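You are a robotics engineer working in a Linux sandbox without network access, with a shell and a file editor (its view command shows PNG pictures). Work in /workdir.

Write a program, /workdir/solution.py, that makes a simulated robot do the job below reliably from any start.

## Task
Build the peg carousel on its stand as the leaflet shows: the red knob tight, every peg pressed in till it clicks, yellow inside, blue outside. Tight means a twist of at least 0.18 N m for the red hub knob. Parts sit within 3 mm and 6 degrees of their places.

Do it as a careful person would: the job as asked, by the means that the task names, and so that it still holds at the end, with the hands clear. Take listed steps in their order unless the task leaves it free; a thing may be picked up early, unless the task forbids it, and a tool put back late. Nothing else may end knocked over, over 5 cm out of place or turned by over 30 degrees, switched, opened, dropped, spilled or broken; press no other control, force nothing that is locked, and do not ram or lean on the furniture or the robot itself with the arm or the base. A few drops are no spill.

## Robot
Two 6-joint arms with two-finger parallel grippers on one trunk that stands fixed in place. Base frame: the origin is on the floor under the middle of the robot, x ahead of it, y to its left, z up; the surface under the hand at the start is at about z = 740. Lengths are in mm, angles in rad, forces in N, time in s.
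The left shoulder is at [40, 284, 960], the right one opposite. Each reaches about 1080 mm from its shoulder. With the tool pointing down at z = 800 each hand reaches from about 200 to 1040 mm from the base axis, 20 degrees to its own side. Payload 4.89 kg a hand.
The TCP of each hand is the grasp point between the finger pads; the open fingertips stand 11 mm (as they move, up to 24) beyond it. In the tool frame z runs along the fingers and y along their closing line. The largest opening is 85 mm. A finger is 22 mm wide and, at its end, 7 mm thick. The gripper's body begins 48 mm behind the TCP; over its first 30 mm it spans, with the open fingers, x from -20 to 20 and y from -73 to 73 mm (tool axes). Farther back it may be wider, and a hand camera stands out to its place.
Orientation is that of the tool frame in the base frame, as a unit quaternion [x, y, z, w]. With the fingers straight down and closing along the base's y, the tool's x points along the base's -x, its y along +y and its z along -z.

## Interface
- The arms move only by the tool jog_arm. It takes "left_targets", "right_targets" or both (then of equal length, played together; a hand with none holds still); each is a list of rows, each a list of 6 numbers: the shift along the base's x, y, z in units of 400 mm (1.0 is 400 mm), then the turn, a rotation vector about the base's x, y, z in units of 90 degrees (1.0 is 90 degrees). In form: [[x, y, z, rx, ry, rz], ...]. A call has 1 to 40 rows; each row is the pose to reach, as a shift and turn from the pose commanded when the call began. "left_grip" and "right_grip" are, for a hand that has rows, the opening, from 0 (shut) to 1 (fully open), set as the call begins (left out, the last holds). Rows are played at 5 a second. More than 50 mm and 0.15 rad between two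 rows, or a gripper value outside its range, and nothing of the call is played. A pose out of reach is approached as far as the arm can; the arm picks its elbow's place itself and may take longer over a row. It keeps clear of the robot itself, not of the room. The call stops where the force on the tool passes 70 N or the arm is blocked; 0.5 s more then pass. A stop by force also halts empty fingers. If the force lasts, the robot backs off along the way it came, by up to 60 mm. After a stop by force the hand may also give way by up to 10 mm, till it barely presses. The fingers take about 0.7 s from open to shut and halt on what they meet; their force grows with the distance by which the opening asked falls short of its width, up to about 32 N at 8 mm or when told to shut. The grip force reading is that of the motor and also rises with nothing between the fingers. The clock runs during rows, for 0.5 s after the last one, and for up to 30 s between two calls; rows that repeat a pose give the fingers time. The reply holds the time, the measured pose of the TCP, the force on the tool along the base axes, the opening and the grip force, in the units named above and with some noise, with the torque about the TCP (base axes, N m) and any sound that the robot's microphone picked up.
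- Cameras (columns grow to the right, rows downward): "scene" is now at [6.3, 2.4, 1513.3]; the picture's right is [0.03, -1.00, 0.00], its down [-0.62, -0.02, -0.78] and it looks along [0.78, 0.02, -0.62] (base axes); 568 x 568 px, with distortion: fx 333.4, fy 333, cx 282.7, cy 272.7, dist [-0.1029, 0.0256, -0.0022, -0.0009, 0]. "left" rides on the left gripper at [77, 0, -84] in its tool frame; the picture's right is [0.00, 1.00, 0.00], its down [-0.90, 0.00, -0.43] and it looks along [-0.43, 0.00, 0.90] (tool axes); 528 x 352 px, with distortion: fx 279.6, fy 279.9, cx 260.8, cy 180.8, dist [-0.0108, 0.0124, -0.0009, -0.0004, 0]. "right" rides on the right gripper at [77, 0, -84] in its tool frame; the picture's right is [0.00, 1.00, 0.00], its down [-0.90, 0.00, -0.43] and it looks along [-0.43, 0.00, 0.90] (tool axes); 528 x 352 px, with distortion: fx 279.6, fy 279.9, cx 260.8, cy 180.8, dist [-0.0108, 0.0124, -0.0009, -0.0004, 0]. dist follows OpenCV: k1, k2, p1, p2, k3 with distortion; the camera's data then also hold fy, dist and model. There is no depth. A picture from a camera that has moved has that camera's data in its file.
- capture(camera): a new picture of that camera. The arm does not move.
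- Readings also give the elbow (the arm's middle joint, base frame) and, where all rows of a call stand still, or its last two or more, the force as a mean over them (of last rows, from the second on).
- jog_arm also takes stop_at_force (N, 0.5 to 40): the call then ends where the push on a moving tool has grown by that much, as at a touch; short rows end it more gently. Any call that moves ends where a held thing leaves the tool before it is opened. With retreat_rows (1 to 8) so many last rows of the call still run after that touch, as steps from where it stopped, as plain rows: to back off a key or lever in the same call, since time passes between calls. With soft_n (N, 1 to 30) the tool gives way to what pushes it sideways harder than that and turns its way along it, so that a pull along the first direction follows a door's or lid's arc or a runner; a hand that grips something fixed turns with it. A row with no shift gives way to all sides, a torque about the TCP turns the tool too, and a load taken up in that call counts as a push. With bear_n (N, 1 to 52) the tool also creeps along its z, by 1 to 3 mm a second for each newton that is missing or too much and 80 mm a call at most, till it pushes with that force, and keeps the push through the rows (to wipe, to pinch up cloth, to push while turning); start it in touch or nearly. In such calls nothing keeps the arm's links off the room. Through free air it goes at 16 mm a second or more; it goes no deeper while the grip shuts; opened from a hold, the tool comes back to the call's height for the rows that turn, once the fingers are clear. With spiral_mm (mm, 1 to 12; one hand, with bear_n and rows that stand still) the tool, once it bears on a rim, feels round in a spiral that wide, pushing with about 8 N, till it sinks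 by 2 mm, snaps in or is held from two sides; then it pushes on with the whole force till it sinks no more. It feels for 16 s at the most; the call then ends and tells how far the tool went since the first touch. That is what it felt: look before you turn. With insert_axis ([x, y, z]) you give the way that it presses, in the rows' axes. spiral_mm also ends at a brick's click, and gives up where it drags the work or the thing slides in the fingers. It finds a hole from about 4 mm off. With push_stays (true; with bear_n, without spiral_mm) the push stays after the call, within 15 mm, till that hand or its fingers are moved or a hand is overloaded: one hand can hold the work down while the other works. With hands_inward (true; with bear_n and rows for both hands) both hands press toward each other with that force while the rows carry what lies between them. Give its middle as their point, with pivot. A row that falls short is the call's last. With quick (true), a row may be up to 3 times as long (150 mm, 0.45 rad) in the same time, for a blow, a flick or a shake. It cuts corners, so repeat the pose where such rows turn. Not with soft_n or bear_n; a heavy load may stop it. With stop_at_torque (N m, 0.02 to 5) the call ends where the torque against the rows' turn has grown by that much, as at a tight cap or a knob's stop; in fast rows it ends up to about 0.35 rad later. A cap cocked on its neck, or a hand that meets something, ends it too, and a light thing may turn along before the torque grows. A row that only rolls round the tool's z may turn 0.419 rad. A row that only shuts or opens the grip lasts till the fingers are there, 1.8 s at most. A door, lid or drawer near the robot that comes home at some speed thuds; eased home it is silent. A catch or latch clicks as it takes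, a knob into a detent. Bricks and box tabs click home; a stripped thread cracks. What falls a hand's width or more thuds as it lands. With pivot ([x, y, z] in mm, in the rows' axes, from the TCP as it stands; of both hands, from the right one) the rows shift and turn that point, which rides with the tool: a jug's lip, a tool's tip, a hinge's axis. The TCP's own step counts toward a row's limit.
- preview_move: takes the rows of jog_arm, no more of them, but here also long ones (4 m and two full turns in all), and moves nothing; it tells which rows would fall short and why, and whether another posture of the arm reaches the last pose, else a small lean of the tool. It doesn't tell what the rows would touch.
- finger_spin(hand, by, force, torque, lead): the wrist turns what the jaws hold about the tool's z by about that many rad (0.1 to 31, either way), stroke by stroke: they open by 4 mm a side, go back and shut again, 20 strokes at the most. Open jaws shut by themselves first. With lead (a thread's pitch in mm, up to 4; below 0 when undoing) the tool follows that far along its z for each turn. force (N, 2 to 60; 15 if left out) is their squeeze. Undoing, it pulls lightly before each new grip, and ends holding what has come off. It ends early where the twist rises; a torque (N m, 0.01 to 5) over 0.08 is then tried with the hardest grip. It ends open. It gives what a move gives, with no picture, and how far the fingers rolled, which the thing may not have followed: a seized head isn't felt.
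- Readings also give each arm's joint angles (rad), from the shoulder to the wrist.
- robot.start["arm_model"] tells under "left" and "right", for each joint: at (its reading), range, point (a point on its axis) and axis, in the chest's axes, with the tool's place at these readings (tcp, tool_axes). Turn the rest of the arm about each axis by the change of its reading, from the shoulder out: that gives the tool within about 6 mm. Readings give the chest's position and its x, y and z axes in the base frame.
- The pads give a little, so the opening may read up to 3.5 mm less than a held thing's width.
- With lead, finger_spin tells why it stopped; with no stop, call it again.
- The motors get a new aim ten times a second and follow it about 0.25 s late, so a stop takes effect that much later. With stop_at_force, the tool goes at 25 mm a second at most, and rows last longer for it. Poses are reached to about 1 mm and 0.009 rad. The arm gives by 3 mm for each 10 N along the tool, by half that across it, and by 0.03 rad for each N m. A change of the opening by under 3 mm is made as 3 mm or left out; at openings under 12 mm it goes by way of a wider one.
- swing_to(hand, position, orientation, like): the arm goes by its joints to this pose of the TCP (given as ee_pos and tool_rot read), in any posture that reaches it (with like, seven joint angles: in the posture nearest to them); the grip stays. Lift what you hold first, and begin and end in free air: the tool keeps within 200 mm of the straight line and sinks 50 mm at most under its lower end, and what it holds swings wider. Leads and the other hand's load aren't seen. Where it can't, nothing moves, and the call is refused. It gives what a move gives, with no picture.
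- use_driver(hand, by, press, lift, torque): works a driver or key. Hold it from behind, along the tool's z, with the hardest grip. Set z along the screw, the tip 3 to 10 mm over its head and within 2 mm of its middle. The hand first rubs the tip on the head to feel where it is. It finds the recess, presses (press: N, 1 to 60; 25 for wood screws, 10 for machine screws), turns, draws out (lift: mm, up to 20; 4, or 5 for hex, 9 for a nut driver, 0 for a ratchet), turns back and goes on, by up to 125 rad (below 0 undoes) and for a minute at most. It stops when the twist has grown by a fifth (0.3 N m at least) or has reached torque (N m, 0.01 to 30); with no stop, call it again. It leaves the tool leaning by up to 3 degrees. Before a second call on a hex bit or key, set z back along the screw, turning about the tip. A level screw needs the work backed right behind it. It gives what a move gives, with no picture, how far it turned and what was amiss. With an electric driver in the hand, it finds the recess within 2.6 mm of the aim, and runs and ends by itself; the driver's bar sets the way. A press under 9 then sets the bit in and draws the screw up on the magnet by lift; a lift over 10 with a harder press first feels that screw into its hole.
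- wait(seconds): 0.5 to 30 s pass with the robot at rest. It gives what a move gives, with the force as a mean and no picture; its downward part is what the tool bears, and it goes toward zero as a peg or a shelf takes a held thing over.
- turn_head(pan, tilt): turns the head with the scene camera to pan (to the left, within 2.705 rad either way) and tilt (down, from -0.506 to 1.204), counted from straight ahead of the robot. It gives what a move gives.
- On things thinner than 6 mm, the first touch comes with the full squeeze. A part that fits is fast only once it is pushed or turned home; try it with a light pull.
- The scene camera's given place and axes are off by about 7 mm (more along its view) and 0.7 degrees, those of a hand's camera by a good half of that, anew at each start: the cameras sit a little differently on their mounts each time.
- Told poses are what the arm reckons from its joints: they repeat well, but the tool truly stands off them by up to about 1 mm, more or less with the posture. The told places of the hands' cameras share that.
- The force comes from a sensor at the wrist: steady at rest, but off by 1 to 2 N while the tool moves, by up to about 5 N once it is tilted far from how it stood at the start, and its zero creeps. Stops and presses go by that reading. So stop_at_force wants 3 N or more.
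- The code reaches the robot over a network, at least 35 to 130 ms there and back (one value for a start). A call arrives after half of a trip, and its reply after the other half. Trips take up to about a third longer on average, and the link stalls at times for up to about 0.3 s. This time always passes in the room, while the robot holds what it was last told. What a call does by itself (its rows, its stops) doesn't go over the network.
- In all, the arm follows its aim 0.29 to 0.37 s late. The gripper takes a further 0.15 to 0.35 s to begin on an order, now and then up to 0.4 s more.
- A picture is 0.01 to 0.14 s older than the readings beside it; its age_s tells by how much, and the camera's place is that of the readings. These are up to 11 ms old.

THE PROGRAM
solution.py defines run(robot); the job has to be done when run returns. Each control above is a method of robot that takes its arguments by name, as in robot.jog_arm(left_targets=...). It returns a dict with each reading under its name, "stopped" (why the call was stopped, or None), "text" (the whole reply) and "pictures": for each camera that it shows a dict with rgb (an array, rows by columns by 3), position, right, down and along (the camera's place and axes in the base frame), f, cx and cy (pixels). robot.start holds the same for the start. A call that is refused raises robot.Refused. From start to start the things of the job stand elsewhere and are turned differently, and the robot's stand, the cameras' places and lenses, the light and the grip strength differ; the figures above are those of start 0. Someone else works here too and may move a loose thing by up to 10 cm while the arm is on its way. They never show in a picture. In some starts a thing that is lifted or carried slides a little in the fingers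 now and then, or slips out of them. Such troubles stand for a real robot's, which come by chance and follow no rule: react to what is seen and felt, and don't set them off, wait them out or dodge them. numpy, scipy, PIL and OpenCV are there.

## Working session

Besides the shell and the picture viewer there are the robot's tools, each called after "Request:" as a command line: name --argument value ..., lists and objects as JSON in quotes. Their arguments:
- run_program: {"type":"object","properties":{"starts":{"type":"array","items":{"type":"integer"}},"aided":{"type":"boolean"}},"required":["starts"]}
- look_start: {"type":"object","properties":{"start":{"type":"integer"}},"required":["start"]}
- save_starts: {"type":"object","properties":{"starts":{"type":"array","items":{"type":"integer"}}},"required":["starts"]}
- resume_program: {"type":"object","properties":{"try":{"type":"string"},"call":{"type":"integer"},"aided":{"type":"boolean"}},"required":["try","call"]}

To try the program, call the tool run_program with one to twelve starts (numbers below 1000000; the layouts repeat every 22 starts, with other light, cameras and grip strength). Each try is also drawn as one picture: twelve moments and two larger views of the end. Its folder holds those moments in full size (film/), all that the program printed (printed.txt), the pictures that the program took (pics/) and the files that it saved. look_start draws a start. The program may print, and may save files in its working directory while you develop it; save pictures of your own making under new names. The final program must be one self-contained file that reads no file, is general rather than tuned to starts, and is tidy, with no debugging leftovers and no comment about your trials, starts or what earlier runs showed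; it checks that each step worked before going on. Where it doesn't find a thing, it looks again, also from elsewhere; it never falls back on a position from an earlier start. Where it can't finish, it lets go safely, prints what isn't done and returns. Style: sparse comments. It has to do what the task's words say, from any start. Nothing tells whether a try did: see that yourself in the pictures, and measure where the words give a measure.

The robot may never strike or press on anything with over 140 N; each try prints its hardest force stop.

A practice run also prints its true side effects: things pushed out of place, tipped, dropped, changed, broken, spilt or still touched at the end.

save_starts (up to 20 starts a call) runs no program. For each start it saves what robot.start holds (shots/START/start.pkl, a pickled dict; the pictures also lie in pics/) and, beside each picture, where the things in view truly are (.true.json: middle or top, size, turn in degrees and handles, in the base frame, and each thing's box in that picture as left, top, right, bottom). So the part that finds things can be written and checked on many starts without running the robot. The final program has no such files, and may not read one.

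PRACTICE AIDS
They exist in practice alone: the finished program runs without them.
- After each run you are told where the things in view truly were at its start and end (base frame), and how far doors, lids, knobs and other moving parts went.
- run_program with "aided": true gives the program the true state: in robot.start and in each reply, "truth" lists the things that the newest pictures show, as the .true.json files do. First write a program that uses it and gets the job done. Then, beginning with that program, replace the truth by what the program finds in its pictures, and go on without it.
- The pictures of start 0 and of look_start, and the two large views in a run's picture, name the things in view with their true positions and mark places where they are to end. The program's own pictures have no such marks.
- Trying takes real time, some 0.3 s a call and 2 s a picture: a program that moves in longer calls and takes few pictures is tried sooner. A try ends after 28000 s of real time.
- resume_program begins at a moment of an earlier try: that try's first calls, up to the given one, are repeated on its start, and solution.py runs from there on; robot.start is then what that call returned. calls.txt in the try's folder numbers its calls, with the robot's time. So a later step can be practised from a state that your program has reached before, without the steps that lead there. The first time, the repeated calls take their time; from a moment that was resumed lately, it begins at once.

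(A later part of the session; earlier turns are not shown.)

```bash
cd /workdir && ls -la . src dev runs | head -100 && cat src/10_geometry.py
```

```text
.:
total 52
drwxr-xr-x  8 agent agent  4096 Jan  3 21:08 .
drwxr-xr-x 22 root  root   4096 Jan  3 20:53 ..
drwxr-xr-x  2 agent agent  4096 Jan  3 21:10 dev
drwxr-xr-x  2 agent agent  4096 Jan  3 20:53 pics
drwxr-xr-x 18 agent agent  4096 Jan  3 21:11 runs
drwxr-xr-x 22 agent agent  4096 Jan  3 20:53 shots
-rw-r--r--  1 agent agent 18221 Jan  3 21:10 solution.py
drwxr-xr-x  2 agent agent  4096 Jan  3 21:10 src
drwxr-xr-x  3 agent agent  4096 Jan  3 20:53 start0

dev:
total 68
drwxr-xr-x 2 agent agent 4096 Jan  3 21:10 .
drwxr-xr-x 8 agent agent 4096 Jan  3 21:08 ..
-rw-r--r-- 1 agent agent 2904 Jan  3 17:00 base.py
-rw-r--r-- 1 agent agent 1135 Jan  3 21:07 cal0.py
-rw-r--r-- 1 agent agent  953 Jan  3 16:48 e1.py
-rw-r--r-- 1 agent agent 1153 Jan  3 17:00 e2.py
-rw-r--r-- 1 agent agent 2121 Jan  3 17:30 e3.py
-rw-r--r-- 1 agent agent 3125 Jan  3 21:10 e4.py
-rw-r--r-- 1 agent agent 1441 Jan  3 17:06 fitstand.py
-rw-r--r-- 1 agent agent 1082 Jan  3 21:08 hubs.pkl
-rw-r--r-- 1 agent agent 1396 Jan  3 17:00 kin.py
-rw-r--r-- 1 agent agent  489 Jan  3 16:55 show.py
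-rw-r--r-- 1 agent agent 3401 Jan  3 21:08 study.py
-rw-r--r-- 1 agent agent 1179 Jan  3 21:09 study2.py
-rw-r--r-- 1 agent agent 1350 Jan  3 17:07 survey.py
-rw-r--r-- 1 agent agent 2352 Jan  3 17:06 vis0.py
-rw-r--r-- 1 agent agent  304 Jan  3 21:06 x0.npy

runs:
total 72
drwxr-xr-x 18 agent agent 4096 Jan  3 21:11 .
drwxr-xr-x  8 agent agent 4096 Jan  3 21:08 ..
drwxr-xr-x  3 agent agent 4096 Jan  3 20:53 002_start1
drwxr-xr-x  2 agent agent 4096 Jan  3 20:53 003_start0
drwxr-xr-x  2 agent agent 4096 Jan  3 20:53 004_start0
drwxr-xr-x  2 agent agent 4096 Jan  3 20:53 005_start0
drwxr-xr-x  4 agent agent 4096 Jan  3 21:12 006_start1
drwxr-xr-x  4 agent agent 4096 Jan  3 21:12 006_start12
drwxr-xr-x  4 agent agent 4096 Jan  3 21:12 006_start14
drwxr-xr-x  4 agent agent 4096 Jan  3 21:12 006_start16
drwxr-xr-x  4 agent agent 4096 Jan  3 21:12 006_start18
drwxr-xr-x  4 agent agent 4096 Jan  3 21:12 006_start19
drwxr-xr-x  4 agent agent 4096 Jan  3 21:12 006_start2
drwxr-xr-x  4 agent agent 4096 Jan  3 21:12 006_start3
drwxr-xr-x  4 agent agent 4096 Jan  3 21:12 006_start5
drwxr-xr-x  4 agent agent 4096 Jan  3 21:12 006_start7
drwxr-xr-x  4 agent agent 4096 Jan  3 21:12 006_start8
drwxr-xr-x  4 agent agent 4096 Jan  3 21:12 006_start9

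src:
total 28
drwxr-xr-x 2 agent agent  4096 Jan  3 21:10 .
drwxr-xr-x 8 agent agent  4096 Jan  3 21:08 ..
-rw-r--r-- 1 agent agent 10980 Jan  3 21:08 10_geometry.py
-rw-r--r-- 1 agent agent  4116 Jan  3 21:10 20_view.py
"""Builds the peg carousel: arms, locking disc, knob, yellow pegs, blue pegs.

Lengths are in mm and angles in rad. Poses are 4 x 4 matrices in the base frame.
"""
import itertools

import cv2
import numpy as np
from scipy.optimize import least_squares
from scipy.spatial.transform import Rotation

DEG = np.pi / 180
UP = np.array([0.0, 0.0, 1.0])
TABLE_GUESS = 740.0

# The stand's frame lies on top of its two rings, with x through a pin of the hub.
STAND_HEIGHT = 88.0
STAND_RADIUS = 168.0
RING_EDGES = (86.8, 102.8, 146.6, 162.6)
RING_HEIGHT = 2.5
PIN_CIRCLE = 24.0
PIN_TOP = 14.0
LUG_TOP = 12.0
LUG_OUTLINE = ((35.5, -12.5), (41.6, -16.0), (45.6, 0.0), (41.6, 16.0), (35.5, 12.5))
POST_TOP = 44.0
EYE_HEIGHT = 15.0
SOCKET_HEIGHT = 16.0
SOCKETS = {"yellow": 71.0, "blue": 131.0}
DISC_HEIGHT = 16.0
KNOB_HEIGHT = 18.0
PEG_HEIGHT = 76.0
STEM = 10.0
BLOCK_HEIGHT = 16.0
BLOCK_HOLES = list(itertools.product((-78, -26, 26, 78), (-60, 0, 60)))

SHOULDER = np.array([60.0, -420.0, 960.0])
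UPPER_ARM, FOREARM, SIDE_OFFSET, WRIST, TOOL = 425.0, 392.0, 134.0, 100.0, 242.0
JOINT_LOW = np.array([-1.6, -1.2, 0.25, -0.9, 0.3, -2.99])
JOINT_HIGH = np.array([1.6, 1.9, 2.6, 4.6, np.pi - 0.3, 2.99])
CAMERA_PLACE = np.array([77.0, 0.0, -84.0])
CAMERA_AXIS = np.array([-0.4305, 0.0, 0.9026])


def wrap(angle, period=2 * np.pi):
    return (angle + period / 2) % period - period / 2


def unit(v):
    return v / np.maximum(np.linalg.norm(v, axis=-1, keepdims=True), 1e-9)


def frame(place=(0, 0, 0), turn=(0, 0, 0)):
    T = np.eye(4)
    T[:3, :3] = cv2.Rodrigues(np.array(turn, float))[0]
    T[:3, 3] = place
    return T


def flat(x, y, z, yaw=0.0):
    return frame((x, y, z), (0, 0, yaw))


def inverse(T):
    return np.linalg.inv(T)


def apply(T, points):
    return np.asarray(points, float) @ T[:3, :3].T + T[:3, 3]


def shifted(T, by):
    T = T.copy()
    T[..., :3, 3] += by
    return T


def yaw_of(T):
    return np.arctan2(T[1, 0], T[0, 0])


def turn_between(A, B):
    return Rotation.from_matrix(B[..., :3, :3] @ np.swapaxes(A[..., :3, :3], -1, -2)).as_rotvec()


def gap_between(A, B):
    return np.linalg.norm(A[:3, 3] - B[:3, 3]), np.linalg.norm(turn_between(A, B))


def tool_pose(place, yaw, lean=0.0):
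    """Fingers down, then leaning toward yaw. A lean below 0 raises the camera."""
    return flat(*place, yaw) @ frame(turn=(0, np.pi - lean, 0))


def straight(A, B, step=40.0, turn_step=0.12):
    shift, turn = B[:3, 3] - A[:3, 3], turn_between(A, B)
    n = max(1, int(np.ceil(max(np.linalg.norm(shift) / step, np.linalg.norm(turn) / turn_step))))
    t = np.arange(1, n + 1)[:, None] / n
    path = shifted(np.repeat(A[None], n, 0), t * shift)
    path[:, :3, :3] = Rotation.from_rotvec(t * turn).as_matrix() @ A[:3, :3]
    return path


class Kinematics:
    """Elbow-up kinematics of one arm; the left arm mirrors the right one."""

    def __init__(self, side):
        self.mirror = np.diag([1.0, 1.0 if side == "right" else -1.0, 1.0, 1.0])
        self.shoulder = apply(self.mirror, SHOULDER)

    def joints(self, T):
        """Joint angles for tool poses; the elbow's is 0 for those out of reach."""
        T = self.mirror @ T @ self.mirror
        z = T[..., :3, 2]
        w = T[..., :3, 3] - TOOL * z - SHOULDER
        span = np.maximum(np.hypot(w[..., 0], w[..., 1]), SIDE_OFFSET)
        pan = np.arctan2(w[..., 1], w[..., 0]) - np.arcsin(SIDE_OFFSET / span)
        c, s = np.cos(pan), np.sin(pan)
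        lean = np.arctan2(c * z[..., 0] + s * z[..., 1], -z[..., 2])
        swing = np.arccos(np.clip(c * z[..., 1] - s * z[..., 0], -1, 1))
        link = np.stack([c * np.cos(lean), s * np.cos(lean), np.sin(lean)], -1)
        roll = np.arctan2((link * T[..., :3, 1]).sum(-1), -(link * T[..., :3, 0]).sum(-1))
        out = np.sqrt(span ** 2 - SIDE_OFFSET ** 2) - WRIST * np.cos(lean)
        up = w[..., 2] - WRIST * np.sin(lean)
        stretch = (out ** 2 + up ** 2 - UPPER_ARM ** 2 - FOREARM ** 2) / (2 * UPPER_ARM * FOREARM)
        elbow = np.arccos(np.clip(stretch, -1, 1))
        lift = np.arctan2(out, up) - np.arctan2(FOREARM * np.sin(elbow), UPPER_ARM + FOREARM * np.cos(elbow))
        return np.stack([pan, lift, elbow, lift + elbow + lean, swing, roll], -1)

    def reaches(self, T, spare=0.0):
        q = self.joints(T)
        return ((q > JOINT_LOW + spare) & (q < JOINT_HIGH - spare)).all(-1)

    def forward(self, q):
        """Tool poses, and points along the links, for rows of joint angles."""
        pan, lift, elbow, pitch, swing, roll = np.atleast_2d(q).T[..., None]
        out = np.hstack([np.cos(pan), np.sin(pan), 0 * pan])
        across = np.cross(UP, out)
        lean = pitch - lift - elbow
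        link = out * np.cos(lean) + UP * np.sin(lean)
        z = (out * np.sin(lean) - UP * np.cos(lean)) * np.sin(swing) + across * np.cos(swing)
        x = -link * np.cos(roll) - np.cross(z, link) * np.sin(roll)
        middle = SHOULDER + UPPER_ARM * (out * np.sin(lift) + UP * np.cos(lift))
        end = middle + FOREARM * (out * np.sin(lift + elbow) + UP * np.cos(lift + elbow))
        corner = end + SIDE_OFFSET * across
        wrist = corner + WRIST * link
        T = np.repeat(np.eye(4)[None], len(z), 0)
        T[:, :3] = np.stack([x, np.cross(z, x), z, wrist + TOOL * z], -1)
        links = [middle + t * (end - middle) for t in np.linspace(0, 1, 7)]
        links += [(end + corner) / 2, corner, corner + WRIST / 2 * link, wrist]
        return self.mirror @ T @ self.mirror, apply(self.mirror, np.stack(links, 1))


def fingertip(opening):
    """How far the fingertips stand beyond the TCP."""
    return float(np.interp(opening, (0, 12, 30, 50, 70, 85), (24.0, 24.2, 23.4, 20.9, 16.3, 11.0)))


def gripper_balls(opening):
    """The gripper as balls (x, y, z, radius) in the tool frame, with more spare room farther back."""
    tip, half, balls = fingertip(opening), opening / 2, []
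    for s in (-1, 1):
        for x in (-9, -4.5, 0, 4.5, 9):
            balls += [(x, s * (half + y), tip - z, 2.2) for y, z in ((2, 2), (5, 2), (2, 7), (11, 9), (11, 13))]
        for x in (-7.5, 0, 7.5):
            balls += [(x, s * (half + y), tip - z, 4) for y in (4, 9.5) for z in (13, 20, 27, 34)]
        heel = np.array([s * (half + 26), tip - 49])
        knuckle = np.array([s * np.interp(opening, (0, 45, 85), (56, 62, 65)), -62 - 0.28 * opening])
        for x in (-9, 9):
            balls += [(x, s * (half + 10), tip - 44, 11), (x, s * (half / 2 + 11), tip / 2 - 50, 12)]
            balls += [(x * 0.8, *(heel + t * (knuckle - heel)), 12) for t in np.linspace(0, 1, 5)]
    balls += [(0, y, z, 24) for y in (-20, 0, 20) for z in (-70, -88)]
    balls += [(24 * np.cos(a), 24 * np.sin(a), -114, 21) for a in np.arange(8) * np.pi / 4]
    balls += [(0, 0, z, 46) for z in (-140, -170, -200)]
    balls += [(-42, y, z, 19) for y in (-8, 8) for z in (-93, -108)]
    balls += [(82, 0, -99, 27), (56, 0, -115, 14)]
    return np.array(balls, float)


def prism(half_x, half_y, radius, bottom, top, x=0.0, y=0.0):
    """An upright box with rounded sides; with no half sizes it is a cylinder."""
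    return np.array([x, y, (bottom + top) / 2, half_x, half_y, (top - bottom) / 2, radius], float)


def circle(radius, z, x=0.0, y=0.0, n=32):
    a = np.arange(n) * 2 * np.pi / n
    return np.stack([x + radius * np.cos(a), y + radius * np.sin(a), z + 0 * a], -1)


def corners(solid):
    x, y, z, half_x, half_y, half_z, radius = solid
    if radius:
        return np.vstack([circle(radius, z + s * half_z, x, y, 32 if radius < 20 else 72) for s in (-1, 1)])
    return np.array(list(itertools.product((-1, 1), repeat=3))) * (half_x, half_y, half_z) + (x, y, z)


def line_of_balls(start, end, radius):
    n = int(np.linalg.norm(np.subtract(end, start)) / radius) + 2
    return np.c_[np.linspace(start, end, n), np.full(n, radius)]


def ring_of_balls(ring, z, radius):
    n = int(2 * np.pi * ring / (1.5 * radius)) + 1
    return np.c_[circle(ring, z, n=n), np.full(n, radius)]


SOLIDS = {
    "arm": [prism(0, 0, 8.8, 0, EYE_HEIGHT), prism(65.5, 5.9, 0, 0, 12.5, 65.5), prism(8, 3.7, 0, 2, 10, 139)]
    + [prism(0, 0, 7.4, 0, SOCKET_HEIGHT, x) for x in SOCKETS.values()],
    "disc": [prism(0, 0, 46, 0, 3), prism(0, 0, 15.5, 0, DISC_HEIGHT)],
    "knob": [prism(0, 0, 16, 0, KNOB_HEIGHT)],
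    "peg": [prism(8.5, 6, 0, STEM, 46), prism(6.5, 6, 0, 46, PEG_HEIGHT), prism(0, 0, 3, 0, STEM)],
    "block": [prism(100, 82, 0, 0, BLOCK_HEIGHT)],
    "stand": [prism(0, 0, STAND_RADIUS, -15, -RING_HEIGHT), prism(0, 0, 163, -RING_HEIGHT, 0),
              prism(0, 0, 46.5, 0, PIN_TOP), prism(0, 0, 4, 0, POST_TOP), prism(0, 0, 139, -STAND_HEIGHT, -15)],
    "leaflet": [prism(95 - 0.29 * z, 212, 0, z, z + 16, 92 + 0.29 * z) for z in range(0, 260, 16)],
}
BALLS = {
    "arm": np.vstack([line_of_balls((0, 0, 8), (140, 0, 8), 8), (0, 0, 9, 9)]),
    "disc": np.vstack([ring_of_balls(42, 4, 4), ring_of_balls(24, 7, 7), (0, 0, 12, 12)]),
    "knob": ring_of_balls(8, 9, 9),
    "peg": np.vstack([line_of_balls((0, 0, 18), (0, 0, 69), 8), (0, 0, 4, 4)]),
}


class Thing:
    def __init__(self, kind, pose, colour=None):
        self.kind, self.pose, self.colour = kind, pose, colour
        self.name = f"{colour} {kind}"
        self.fitted = False

    @property
    def middle(self):
        return apply(self.pose, BALLS[self.kind][:, :3].mean(0) if self.kind in BALLS else (0, 0, 0))


class Obstacles:
    def __init__(self, things, table, balls=()):
        solids = [(t.pose @ frame(s[:3]), s[3:]) for t in things for s in SOLIDS[t.kind]]
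        self.poses = np.array([pose for pose, _ in solids]).reshape(-1, 4, 4)
        self.sizes = np.array([size for _, size in solids]).reshape(-1, 4)
        self.table, self.balls = table, np.reshape(balls, (-1, 4))

    def _distances(self, points, which):
        poses, sizes = self.poses[which], self.sizes[which, None]
        d = np.abs((points - poses[:, None, :3, 3]) @ poses[:, :3, :3]) - sizes[..., :3]
        x, y, z = d[..., 0], d[..., 1], d[..., 2]
        side = np.hypot(np.maximum(x, 0), np.maximum(y, 0)) + np.minimum(np.maximum(x, y), 0) - sizes[..., 3]
        return np.hypot(np.maximum(side, 0), np.maximum(z, 0)) + np.minimum(np.maximum(side, z), 0)

    def room(self, centres, radii, enough=25.0):
        """The least gap between these balls and anything else, up to enough."""
        gap = min(enough, (centres[:, 2] - radii).min() - self.table)
        middle = centres.mean(0)
        extent = (np.linalg.norm(centres - middle, axis=1) + radii).max()
        near = self._distances(middle[None], slice(None))[:, 0] < extent + gap
        if near.any():
            gap = min(gap, (self._distances(centres, near) - radii).min())
        others = self.balls[np.linalg.norm(self.balls[:, :3] - middle, axis=1) < extent + gap + self.balls[:, 3]]
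        if len(others):
            gap = min(gap, (np.linalg.norm(centres - others[:, None, :3], axis=2) - radii - others[:, 3:]).min())
        return gap
```

```bash
cd /workdir && cat src/20_view.py && cat dev/e4.py
```

```text
def ramp(x, low, high):
    return np.clip((x - low) / (high - low), 0, 1)


def box_points(xs, ys, zs):
    return np.array(list(itertools.product(xs, ys, zs)), float)


def finger_hulls(opening):
    tip, half, hulls = fingertip(opening), opening / 2, []
    for s in (-1, 1):
        hulls.append(box_points((-12, 12), (s * (half - 0.6), s * (half + 15)), (tip + 1.5, tip - 38)))
        hulls.append(np.vstack([box_points((-20, 20), (s * (half - 0.6), s * (half + 17)), (tip - 35,)),
                                box_points((-16, 16), (s * (half + 35),), (tip - 41,)),
                                box_points((-20, 20), (s * min(half, 8), s * 80), (-52,))]))
    return hulls


class View:
    """A picture with its camera. mount corrects the told place of a hand camera."""

    def __init__(self, picture, tool=None, opening=None, mount=(0,) * 6):
        self.rgb = np.asarray(picture["rgb"], np.float32)
        u, _, vt = np.linalg.svd(np.array([picture["right"], picture["down"], picture["along"]], float).T)
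        self.told = frame(picture["position"])
        self.told[:3, :3] = u @ vt
        self.focal = np.array([picture["f"], picture.get("fy", picture["f"])], float)
        self.centre = np.array([picture["cx"], picture["cy"]], float)
        self.lens = np.array(picture.get("dist", np.zeros(5)), float)
        self.tool, self.opening = tool, opening
        self.remount(mount)
        self.mask_fingers()

    def remount(self, mount):
        self.pose = self.told @ frame(mount[:3], mount[3:])
        self.eye = self.pose[:3, 3]

    def mask_fingers(self):
        self.clear = np.zeros(self.rgb.shape[:2], np.float32)
        self.clear[2:-2, 2:-2] = 1
        if self.tool is not None:
            for hull in finger_hulls(self.opening):
                self.paint(self.clear, apply(self.tool, hull), 0)

    def paint(self, image, points, value):
        cv2.fillConvexPoly(image, cv2.convexHull(np.round(self.project(points)).astype(np.int32)), value)

    def project(self, points):
        q = (points - self.eye) @ self.pose[:3, :3]
        depth = np.maximum(q[..., 2], 1.0)
        x, y = np.clip(q[..., 0] / depth, -9, 9), np.clip(q[..., 1] / depth, -9, 9)
        k1, k2, p1, p2, k3 = self.lens
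        r2 = np.minimum(x * x + y * y, 2.0)
        k = 1 + r2 * (k1 + r2 * (k2 + r2 * k3))
        bent = [x * k + 2 * p1 * x * y + p2 * (r2 + 2 * x * x), y * k + p1 * (r2 + 2 * y * y) + 2 * p2 * x * y]
        return np.stack(bent, -1) * self.focal + self.centre

    @staticmethod
    def pick(image, pixels):
        grid = np.asarray(pixels, np.float32).reshape(len(pixels), -1, 2)
        values = cv2.remap(image, grid, None, cv2.INTER_LINEAR)
        return values.reshape(pixels.shape[:-1] + image.shape[2:])

    def sample(self, image, points):
        """An image's values where these points show, and whether they are in view."""
        pixels = self.project(points)
        return self.pick(image, pixels), self.pick(self.clear, pixels) > 0.99


def level_grid(centre, half, cell, z):
    steps = np.arange(-half, half + cell / 2, cell)
    x, y = np.meshgrid(centre[0] + steps, centre[1] + steps, indexing="ij")
    return np.stack([x, y, z + 0 * x], -1)


def ring_kernel(cell, *bands):
    n = int(bands[-1][1] / cell) + 1
    r = cell * np.hypot(*np.mgrid[-n:n + 1, -n:n + 1])
    kernel = sum((r >= low) & (r <= high) for low, high in bands).astype(np.float32)
    return kernel / kernel.sum()


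def spot_stand(views, table):
    """The place that looks most like two dark rings on wood, and how much."""
    cell, score = 4.0, 0.0
    grid = level_grid((700, 0), 900, cell, table + STAND_HEIGHT)
    for view in views:
        rgb, seen = view.sample(view.rgb, grid)
        wood = (seen * ramp((rgb[..., 0] - rgb[..., 2]) / (rgb.max(-1) + 30), 0, 0.3)).astype(np.float32)
        score = score + cv2.filter2D(wood, -1, ring_kernel(cell, (55, 83), (106, 143)))
        score = score - cv2.filter2D(wood, -1, ring_kernel(cell, (0, 35), (89, 101), (149, 161)))
    best = np.unravel_index(score.argmax(), score.shape)
    return grid[best], score[best]
import pickle,time
np.set_printoptions(precision=2,suppress=True,linewidth=200)
class H:
    def __init__(s,robot,side):
        s.robot,s.side,s.kin=robot,side,Kinematics(side); s.take(robot.start); s.aim=s.pose.copy()
    def take(s,r):
        s.r=r; s.pose=frame(r[s.side+'_ee_pos'],Rotation.from_quat(r[s.side+'_tool_rot']).as_rotvec()); s.opening=r[s.side+'_opening']
    def play(s,path,tag=''):
        for k in range(0,len(path),22):
            P=path[k:k+22]; rows=np.c_[(P[:,:3,3]-s.aim[:3,3])/400,turn_between(s.aim,P)/(np.pi/2)]
            r=s.robot.jog_arm(**{s.side+'_targets':rows.tolist()}); d=P[-1][:3,3]-s.aim[:3,3]; s.take(r); s.aim=P[-1]
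        q=np.array(r[s.side+'_joint angles'])[[0,1,3,4,5,6]]
        print(tag,s.side,'d',d,'err',s.pose[:3,3]-s.aim[:3,3],turn_between(s.aim,s.pose)/DEG,'dq',1000*(s.kin.joints(s.pose)-s.kin.joints(s.aim)),r['stopped'],[k for k in r if 'reach' in k])
    def travel(s,T):
        a,b=s.kin.joints(s.aim),s.kin.joints(T); n=1
        while True:
            P=s.kin.forward(a+(b-a)*np.linspace(0,1,n+1)[:,None])[0]
            if np.linalg.norm(np.diff(P[:,:3,3],axis=0),axis=1).max()<45 and np.linalg.norm(turn_between(P[:-1],P[1:]),axis=1).max()<0.135: break
            n+=1
        s.play(np.concatenate([P[1:],P[-1:]]))
    def look(s,name,out):
        out[name]=dict(pic=s.robot.capture(camera=s.side)['pictures'][s.side],tool=s.pose,opening=s.opening)
    def view(s,point,dist,yaw=None):
        out=np.arctan2(*(point-s.kin.shoulder)[1::-1]); C=[]
        for y in (np.arange(-180,180,15)*DEG if yaw is None else [yaw]):
            for l in np.arange(-50,41,10):
                for back in (0,40,80,120):
                    for d in (dist,dist+50):
                        T=tool_pose(point-back*np.array([np.cos(out),np.sin(out),0]),out+y,l*DEG)@frame(-CAMERA_PLACE-d*CAMERA_AXIS)
                        ax=T[:3,:3]@CAMERA_AXIS
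                        if s.kin.reaches(T,0.1) and T[2,3]>915: C.append((np.arccos(-ax[2])/DEG+back*0.5+(d-dist)*0.2+abs(l)*0.8+abs(y)*3,len(C),T))
        if not C: print('no view'); return False
        s.travel(min(C)[2]); return True
def run(robot):
    L,R=H(robot,'left'),H(robot,'right'); out={}
    V=[View(robot.start['pictures'][h.side],h.pose,h.opening) for h in (L,R)]
    for h in (L,R): out[h.side[0]+'start']=dict(pic=robot.start['pictures'][h.side],tool=h.pose,opening=h.opening)
    c,sc=spot_stand(V,740); print(c,sc); fw=unit(c*[1,1,0]); lf=np.cross(UP,fw)
    for h,sg in ((L,1),(R,-1)):
        o=R if h is L else L
        o.travel(tool_pose((400,-sg*560,1100),0))
        for i,(y,d) in enumerate([(-100,230),(-50,300),(0,210),(50,300),(100,230)]):
            if h.view(c,d,y*DEG): h.look(f'{h.side[0]}cal{i}',out)
        for i,f in enumerate((-110,30,170)):
            p=c+sg*290*lf+f*fw; p[2]=750
            if h.view(p,320): h.look(f'{h.side[0]}sur{i}',out)
    for d in [(0,0,0),(0,0,0),(.3,0,0),(.3,0,0),(-.3,0,0),(-.3,0,0),(0,.5,0),(0,.5,0),(0,-.5,0),(0,-.5,0),(0,0,-5),(0,0,-5),(0,0,5),(0,0,0)]:
        R.play(shifted(R.aim,d)[None],'tiny')
    pickle.dump(out,open('views.pkl','wb'))
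```

```bash
cd /workdir && cat dev/vis0.py dev/fitstand.py dev/cal0.py dev/show.py dev/study.py dev/study2.py; ls runs/006_start1 runs/006_start1/pics runs/003_start0 runs/004_start0 runs/005_start0; cat shots/0/pics/*scene.true.json | head -c 2500
```

```text
import numpy as np, cv2, pickle, glob
from scipy.optimize import least_squares
from scipy.spatial.transform import Rotation as Rot
np.set_printoptions(precision=2,suppress=True,linewidth=200)
def rv(v): return Rot.from_rotvec(v).as_matrix()
class View:
    def __init__(s,pic):
        s.rgb=pic['rgb']; s.img=pic['rgb'].astype(np.float32)
        R=np.array([pic['right'],pic['down'],pic['along']],float).T
        u,_,vt=np.linalg.svd(R); s.R0=u@vt; s.c0=np.array(pic['position'],float)
        s.K=np.array([[pic['f'],0,pic['cx']],[0,pic.get('fy',pic['f']),pic['cy']],[0,0,1]]); s.dist=np.array(pic.get('dist',np.zeros(5)),float)
        s.set(np.zeros(6))
    def set(s,o): s.c=s.c0+s.R0@o[:3]; s.R=s.R0@rv(o[3:]/200)
    def project(s,P):
        q=(np.asarray(P,float)-s.c)@s.R; z=np.maximum(q[...,2],1); x=q[...,0]/z; y=q[...,1]/z
        k1,k2,p1,p2,k3=s.dist; r2=np.minimum(x*x+y*y,3); k=1+r2*(k1+r2*(k2+r2*k3))
        return np.stack([s.K[0,0]*(x*k+2*p1*x*y+p2*(r2+2*x*x))+s.K[0,2], s.K[1,1]*(y*k+p1*(r2+2*y*y)+2*p2*x*y)+s.K[1,2]],-1)
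    def ray(s,uv):
        x=cv2.undistortPoints(np.array(uv,float).reshape(-1,1,2),s.K,s.dist)[:,0]
        return np.c_[x,np.ones(len(x))]@s.R.T
    def hit(s,uv,z):
        r=s.ray(uv); return s.c+r*((z-s.c[2])/r[:,2:])
    def ortho(s,c,half,res,z,yaw=0):
        g=np.arange(-half,half,res); X,Y=np.meshgrid(g,-g)
        P=np.stack([c[0]+X*np.cos(yaw)-Y*np.sin(yaw),c[1]+X*np.sin(yaw)+Y*np.cos(yaw),X*0+z],-1)
        uv=s.project(P).astype(np.float32); return cv2.remap(s.rgb,uv[...,0],uv[...,1],cv2.INTER_CUBIC)
def load(f):
    d=pickle.load(open(f,'rb')); v=View(d['pic']); v.r=d['r']; v.name=f[-7:-4]; return v
def edges(v,F,P,N,reach,thr):
    uv=v.project(P); T=np.cross(N,[0,0,1.]); t=v.project(P+0.2*T)-uv; t/=np.linalg.norm(t,axis=1,keepdims=True)
    n=np.c_[-t[:,1],t[:,0]]; n*=np.sign(((v.project(P+0.2*N)-uv)*n).sum(1))[:,None]
    k=np.arange(-reach-1,reach+1.01,0.25); S=(uv[:,None]+k[None,:,None]*n[:,None]).astype(np.float32)
    pr=cv2.remap(F,S[...,0],S[...,1],cv2.INTER_CUBIC); g=pr[:,6:]-pr[:,:-6]; kk=k[3:-3]
    i=g.argmax(1); j=np.clip(i,1,g.shape[1]-2); a=np.arange(len(g)); l,m,r=g[a,j-1],g[a,j],g[a,j+1]
    d=kk[j]+0.125*(l-r)/np.minimum(l-2*m+r,-1e-6)
    h,w=F.shape; ok=(i==j)&(m>thr)&(uv[:,0]>3)&(uv[:,0]<w-4)&(uv[:,1]>3)&(uv[:,1]<h-4)
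    return uv+d[:,None]*n,n,ok
import sys; sys.path.insert(0,'dev')
from vis0 import *
V=[load(f) for f in sorted(glob.glob('runs/004_start0/[LR]*.pkl'))]
a=np.linspace(0,2*np.pi,120,endpoint=False); U=np.c_[np.cos(a),np.sin(a),a*0]
x=np.r_[828,34,818,815, 83,102,152,171, np.zeros(12),0,0]
x[2:8]=[float(s) for s in sys.argv[1:7]]
def pts(x,v,k,top=None):
    N=U*(1 if k%2 else -1); P=np.r_[x[:2],x[2]]+U*x[4+k]
    if top is None: top=((v.c-P)*N).sum(1)<0
    P[:,2]=np.where(top,x[2],x[3]); return P,N,top
def setc(x):
    for v in V: v.set(x[8:14] if v.name[0]=='L' else x[14:20])
for reach in [12,8,4,2,2]:
    setc(x); obs=[]
    for v in V:
        F=v.img[...,0]
        for k in range(4):
            P,N,top=pts(x,v,k); e,n,ok=edges(v,F,P,N,reach,25)
            ok&=~((e[:,1]>225)&(abs(e[:,0]-264)>85))
            obs.append((v,k,top,e,n,ok))
    def res(x):
        setc(x); return np.concatenate([(((v.project(pts(x,v,k,top)[0])-e)*n).sum(1)+x[20+(v.name[0]=='R')])[ok] for v,k,top,e,n,ok in obs])
    s=least_squares(res,x,loss='cauchy',f_scale=reach/6); x=s.x
    print(reach,len(s.fun),np.median(abs(s.fun)),x)
setc(x)
for v in V:
    o=[o for o in obs if o[0] is v]
    def r1(d): return np.concatenate([(((v.project(pts(x,v,k,top)[0]+d)-e)*n).sum(1)+x[20+(v.name[0]=='R')])[ok] for v,k,top,e,n,ok in o])
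    s=least_squares(r1,np.zeros(3),loss='cauchy',f_scale=0.3); print(v.name,len(s.fun),s.x,np.median(abs(s.fun)).round(2))
np.save('/tmp/x0.npy',x)
import sys; sys.path.insert(0,'dev')
from vis0 import *
x0=np.load('dev/x0.npy')
def cl(n,run='004_start0'):
    v=load(f'runs/{run}/{n}.pkl'); v.set(x0[8:14] if n[0] in 'LAG' else x0[14:20]); return v
def vert(v,o,d,w,z0,z1,res,grid=10):
    s=np.arange(-w,w,res); z=np.arange(z1,z0,-res); S,Z=np.meshgrid(s,z)
    P=np.stack([o[0]+S*d[0],o[1]+S*d[1],Z],-1); uv=v.project(P).astype(np.float32)
    im=cv2.remap(v.rgb,uv[...,0],uv[...,1],cv2.INTER_CUBIC)[...,::-1].copy()
    for k in range(int(np.ceil(z0/grid))*grid,int(z1)+1,grid):
        y=int(round((z1-k)/res)); im[max(y,0):y+1,::6]=(0,0,255); cv2.putText(im,str(k),(0,y-2),0,0.4,(255,0,255),1)
    for k in range(-int(w//grid)*grid,int(w)+1,grid):
        x=int(round((k+w)/res)); im[::6,x:x+1]=(0,0,255); cv2.putText(im,str(k),(x+2,12),0,0.4,(255,0,255),1)
    return im
def gridded(im,half,res,grid=10):
    im=np.ascontiguousarray(im[...,::-1]).astype(np.uint8)
    for k in range(-int(half//grid)*grid,int(half)+1,grid):
        x=int(round((k+half)/res)); im[::6,x:x+1]=(0,0,255); im[x:x+1,::6]=(0,0,255); cv2.putText(im,str(k),(x+2,12),0,0.4,(255,0,255),1)
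    return im
import sys,pickle,cv2,numpy as np
def load(f):
    if f.endswith('.pkl'): return pickle.load(open(f,'rb'))['pic']['rgb'][...,::-1]
    return cv2.imread(f)
out,scale,cols=sys.argv[1],float(sys.argv[2]),int(sys.argv[3])
ims=[cv2.resize(load(f)[::-1,::-1] if 'ROT' in out else load(f),None,fx=scale,fy=scale,interpolation=cv2.INTER_CUBIC) for f in sys.argv[4:]]
while len(ims)%cols: ims.append(ims[0]*0)
cv2.imwrite(out,np.vstack([np.hstack(ims[i:i+cols]) for i in range(0,len(ims),cols)]))
import json,pickle,time,sys
exec(open('src/10_geometry.py').read())
np.set_printoptions(precision=2,suppress=True,linewidth=200)
K={s:Kinematics(s) for s in('left','right')}
q=np.array([[.3,.5,1.2,2.2,1.2,2.0]])
for k in K.values(): print(k.joints(k.forward(q)[0]))
print(K['right'].joints(np.r_[np.c_[Rotation.from_quat([0.258, 0.966, -0.005, 0.003]).as_matrix(),[743.8, 81.0, 900.7]],[[0,0,0,1]]]),[0.476, 0.97,0.749, 1.716, 1.583, 0.998])
hubs=pickle.load(open('dev/hubs.pkl','rb'))
def layout(s):
    th={}
    for c in ['scene','left','right']:
        for t in json.load(open(f'shots/{s}/pics/000_{c}.true.json'))['things']: th[(t['name'],tuple(t['centre']))]=t
    T=[Thing('stand',flat(*hubs[s],828))]
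    for t in th.values():
        P=flat(*t['centre'][:2],740,t['yaw']*DEG)
        if 'arm' in t['name']: T.append(Thing('arm',P@flat(-68,0,0)))
        if 'disc' in t['name']: T.append(Thing('disc',P))
        if 'knob' in t['name']: T.append(Thing('knob',P))
    pg=[t for t in th.values() if 'peg' in t['name']]; R=flat(0,0,0,pg[0]['yaw']*DEG)
    loc=apply(inverse(R),[t['centre'] for t in pg]); c=apply(R,[loc[:,0].min()+78,loc[:,1].min()+60,740]); B=flat(*c,pg[0]['yaw']*DEG)
    T.append(Thing('block',B)); T+=[Thing('peg',B@flat(x,y,6)) for x,y in BLOCK_HOLES]
    return T
def ok(side,T,ob,balls,up=25):
    k=K[side]
    if not (k.reaches(T,0.05) and k.reaches(shifted(T,UP*up),0.02)): return False
    l=k.forward(k.joints(T))[1][0]
    return ob.room(apply(T,balls[:,:3]),balls[:,3])>1 and ob.room(l,np.full(len(l),62.))>0
def armgrasp(s,flip,lean,dy=0,roll=0):
    h=2.5+11*abs(np.sin(lean))
    return frame((s,0,h),(roll,0,0))@tool_pose((0,0,0),flip*np.pi+dy,lean)@flat(0,0,-24.2)
if __name__=='__main__':
  for s in range(20):
    W=layout(s); H=W[0].pose; print('start',s,hubs[s])
    b=gripper_balls(20)
    arms=sorted([t for t in W if t.kind=='arm'],key=lambda t:np.linalg.norm(t.middle[:2]))
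    out=[]
    for i,a in enumerate(arms):
        ob=Obstacles([t for t in W if t not in arms[:i+1]],740); o=''
        for side in K:
            best=None
            for l in sorted(range(-60,61,10),key=abs):
                if any(ok(side,a.pose@armgrasp(x,f,l*DEG),ob,b) for x in (22,35,50,92,110) for f in (0,1)): best=abs(l);break
            o+=f'{side[0]}{"-" if best is None else best}'
        if o=='l-r-':
            ob.table=730
            for side in K:
                for dy in range(10,91,10):
                    if any(ok(side,a.pose@armgrasp(x,f,l*DEG,d*DEG),ob,b,5) for x in (22,110) for f in (0,1) for l in (-50,-35,30) for d in (dy,-dy)): o+=f' {side[0]}yaw{dy}';break
                for r in range(5,60,5):
                    if any(ok(side,a.pose@armgrasp(x,f,l*DEG,0,d*DEG),ob,b,5) for x in (22,110) for f in (0,1) for l in (-50,-35,-20,0,30) for d in (r,-r)): o+=f' {side[0]}roll{r}';break
        out.append(o)
    print('  arms',out)
    for t in W:
        if t.kind in('disc','knob'):
            ob=Obstacles([u for u in W if u is not t],740); b=gripper_balls(44); o=''
            for side in K:
                good=[l for l in range(-60,61,5) if any(ok(side,t.pose@tool_pose((0,0,4.5+11*abs(np.sin(l*DEG))),y*DEG,l*DEG)@flat(0,0,-23.4),ob,b) for y in range(0,360,10))]
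                o+=f' {side[0]}: neg {max([l for l in good if l<=0],default=None)} pos {min([l for l in good if l>=0],default=None)}'
            print('  ',t.kind,o)
__name__='x'
exec(open('dev/study.py').read())
def pg(flip,lean,dy=0): return tool_pose((0,0,60),flip*np.pi+dy*DEG,lean*DEG)@flat(0,0,-12)
b=gripper_balls(24); LE=list(range(-60,51,10))
for s in [0,2,3,4,5,6,8,10,12,13,15,18]:
    W=layout(s); H=W[0].pose; W=[t for t in W if t.kind in('stand','block','peg')]
    print('start',s,hubs[s])
    for side in K:
        n={l:sum(any(ok(side,t.pose@pg(f,l),Obstacles([u for u in W if u is not t],740),b,15) for f in(0,1)) for t in W if t.kind=='peg') for l in LE}
        print('  block',side,n)
    rows={'left':'','right':''}
    for az in range(-100,181,20):
        A=[Thing('arm',H@flat(0,0,0,(az+60*k)*DEG)@flat(24,0,0)) for k in range(6)]
        P=[Thing('peg',a.pose@flat(x,0,6)) for a in A for x in (131,71)]
        ob=Obstacles(W[:2]+A+P[1:]+[Thing('disc',H@flat(0,0,15)),Thing('knob',H@flat(0,0,31))],740)
        for side in K:
            g=[l for l in LE if any(ok(side,P[0].pose@pg(f,l,dy),ob,b,18) for f in (0,1) for dy in (0,-4,4))]
            rows[side]+=f'{az:4d}:'+(f'{max([l for l in g if l<=0],default="")}/{min([l for l in g if l>=0],default="")}').ljust(7)
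    for side in K: print('  ',side[0],rows[side])
runs/003_start0:
a1.pkl
a2.pkl
a3.pkl
a4.pkl
a5.pkl
a6.pkl
a7.pkl
a8.pkl
a9.pkl
b1.pkl
b2.pkl
b3.pkl
b4.pkl
calls.txt
film.png
printed.txt
solution.py

runs/004_start0:
A00.pkl
A01.pkl
A02.pkl
A03.pkl
A04.pkl
A05.pkl
A06.pkl
B00.pkl
B01.pkl
B02.pkl
B03.pkl
B04.pkl
B05.pkl
B06.pkl
B07.pkl
B08.pkl
G0.pkl
G1.pkl
G2.pkl
G3.pkl
G4.pkl
L00.pkl
L01.pkl
L02.pkl
L03.pkl
L04.pkl
L05.pkl
L06.pkl
L07.pkl
L09.pkl
L10.pkl
L11.pkl
L12.pkl
L13.pkl
L14.pkl
R00.pkl
R01.pkl
R02.pkl
R03.pkl
R04.pkl
R05.pkl
R07.pkl
R09.pkl
R11.pkl
R13.pkl
R14.pkl
calls.txt
film.png
printed.txt
solution.py

runs/005_start0:
A10.pkl
A11.pkl
A12.pkl
A13.pkl
A14.pkl
A15.pkl
A16.pkl
B10.pkl
B11.pkl
B12.pkl
B13.pkl
B14.pkl
B15.pkl
B16.pkl
B17.pkl
B18.pkl
B19.pkl
G10.pkl
G11.pkl
calls.txt
film.png
printed.txt
solution.py

runs/006_start1:
calls.txt
film
film.png
pics
printed.txt
solution.py
views.pkl

runs/006_start1/pics:
000_left.json
000_left.png
000_right.json
000_right.png
000_scene.json
000_scene.png
004_left.json
004_left.png
006_left.json
006_left.png
009_left.json
009_left.png
011_left.json
011_left.png
014_left.json
014_left.png
016_left.json
016_left.png
019_left.json
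019_left.png
023_left.json
023_left.png
029_right.json
029_right.png
031_right.json
031_right.png
033_right.json
033_right.png
036_right.json
036_right.png
038_right.json
038_right.png
041_right.json
041_right.png
043_right.json
043_right.png
045_right.json
045_right.png
{"time_s": 0.0, "things": [{"name": "carousel arm", "centre": [642.0, 236.0, 748.0], "size": [156.0, 17.0, 16.0], "yaw": -109.0, "tilt": 0, "foot_top_z": [740.0, 756.0], "box": [187, 332, 235, 352]}, {"name": "carousel arm", "centre": [736.0, 263.0, 748.0], "size": [156.0, 17.0, 16.0], "yaw": -76.0, "tilt": 0, "foot_top_z": [740.0, 756.0], "box": [182, 313, 233, 326]}, {"name": "carousel arm", "centre": [813.0, 345.0, 748.0], "size": [156.0, 17.0, 16.0], "yaw": -92.0, "tilt": 0, "foot_top_z": [740.0, 756.0], "box": [166, 297, 212, 306]}, {"name": "carousel arm", "centre": [861.0, 313.0, 748.0], "size": [156.0, 17.0, 16.0], "yaw": -86.0, "tilt": 0, "foot_top_z": [740.0, 756.0], "box": [179, 289, 224, 296]}, {"name": "carousel arm", "centre": [897.0, 328.0, 748.0], "size": [156.0, 17.0, 16.0], "yaw": -89.0, "tilt": 0, "foot_top_z": [740.0, 756.0], "box": [178, 282, 221, 289]}, {"name": "carousel arm", "centre": [945.0, 283.0, 748.0], "size": [156.0, 17.0, 16.0], "yaw": -84.0, "tilt": 0, "foot_top_z": [740.0, 756.0], "box": [192, 274, 232, 281]}, {"name": "locking disc", "centre": [1083.0, -162.0, 748.0], "size": [92.0, 92.0, 16.0], "yaw": -100.0, "tilt": 0, "foot_top_z": [740.0, 756.0], "box": [322, 252, 346, 266]}, {"name": "red hub knob", "centre": [973.0, -270.0, 749.0], "size": [33.0, 33.0, 18.0], "yaw": -81.0, "tilt": 0, "foot_top_z": [740.0, 758.0], "box": [362, 271, 371, 278]}, {"name": "yellow swivel peg", "centre": [677.0, -250.0, 784.0], "size": [17.0, 13.0, 76.0], "yaw": -78.0, "tilt": 0, "foot_top_z":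 [746.0, 822.0], "box": [372, 318, 381, 337]}, {"name": "yellow swivel peg", "centre": [768.0, -390.0, 784.0], "size": [17.0, 13.0, 76.0], "yaw": -78.0, "tilt": 0, "foot_top_z": [746.0, 822.0], "box": [411, 298, 421, 315]}, {"name": "yellow swivel peg", "centre": [805.0, -276.0, 784.0], "size": [17.0, 13.0, 76.0], "yaw": -78.0, "tilt": 0, "foot_top_z": [746.0, 822.0], "box": [374, 289, 382, 306]}, {"name": "yellow swivel peg", "centre": [698.0, -352.0, 784.0], "size": [17.0, 13.0, 76.0], "yaw": -78.0, "tilt": 0, "foot_top_z": [746.0, 822.0], "box": [404, 313, 415, 332]}, {"name": "yellow swivel peg", "centre": [736.0, -238.0, 784.0], "size": [17.0, 13.0, 76.0], "yaw": -78.0, "tilt": 0, "foot_top_z": [746.0, 822.0], "box": [365, 304, 374, 322]}, {"name": "yellow swivel peg", "centre": [826.0, -378.0, 784.0], "size": [17.0, 13.0, 76.0], "yaw": -78.0, "tilt": 0, "foot_top_z": [746.0, 822.0], "box": [403, 286, 412, 302]}, {"name": "blue swivel peg", "cen
```

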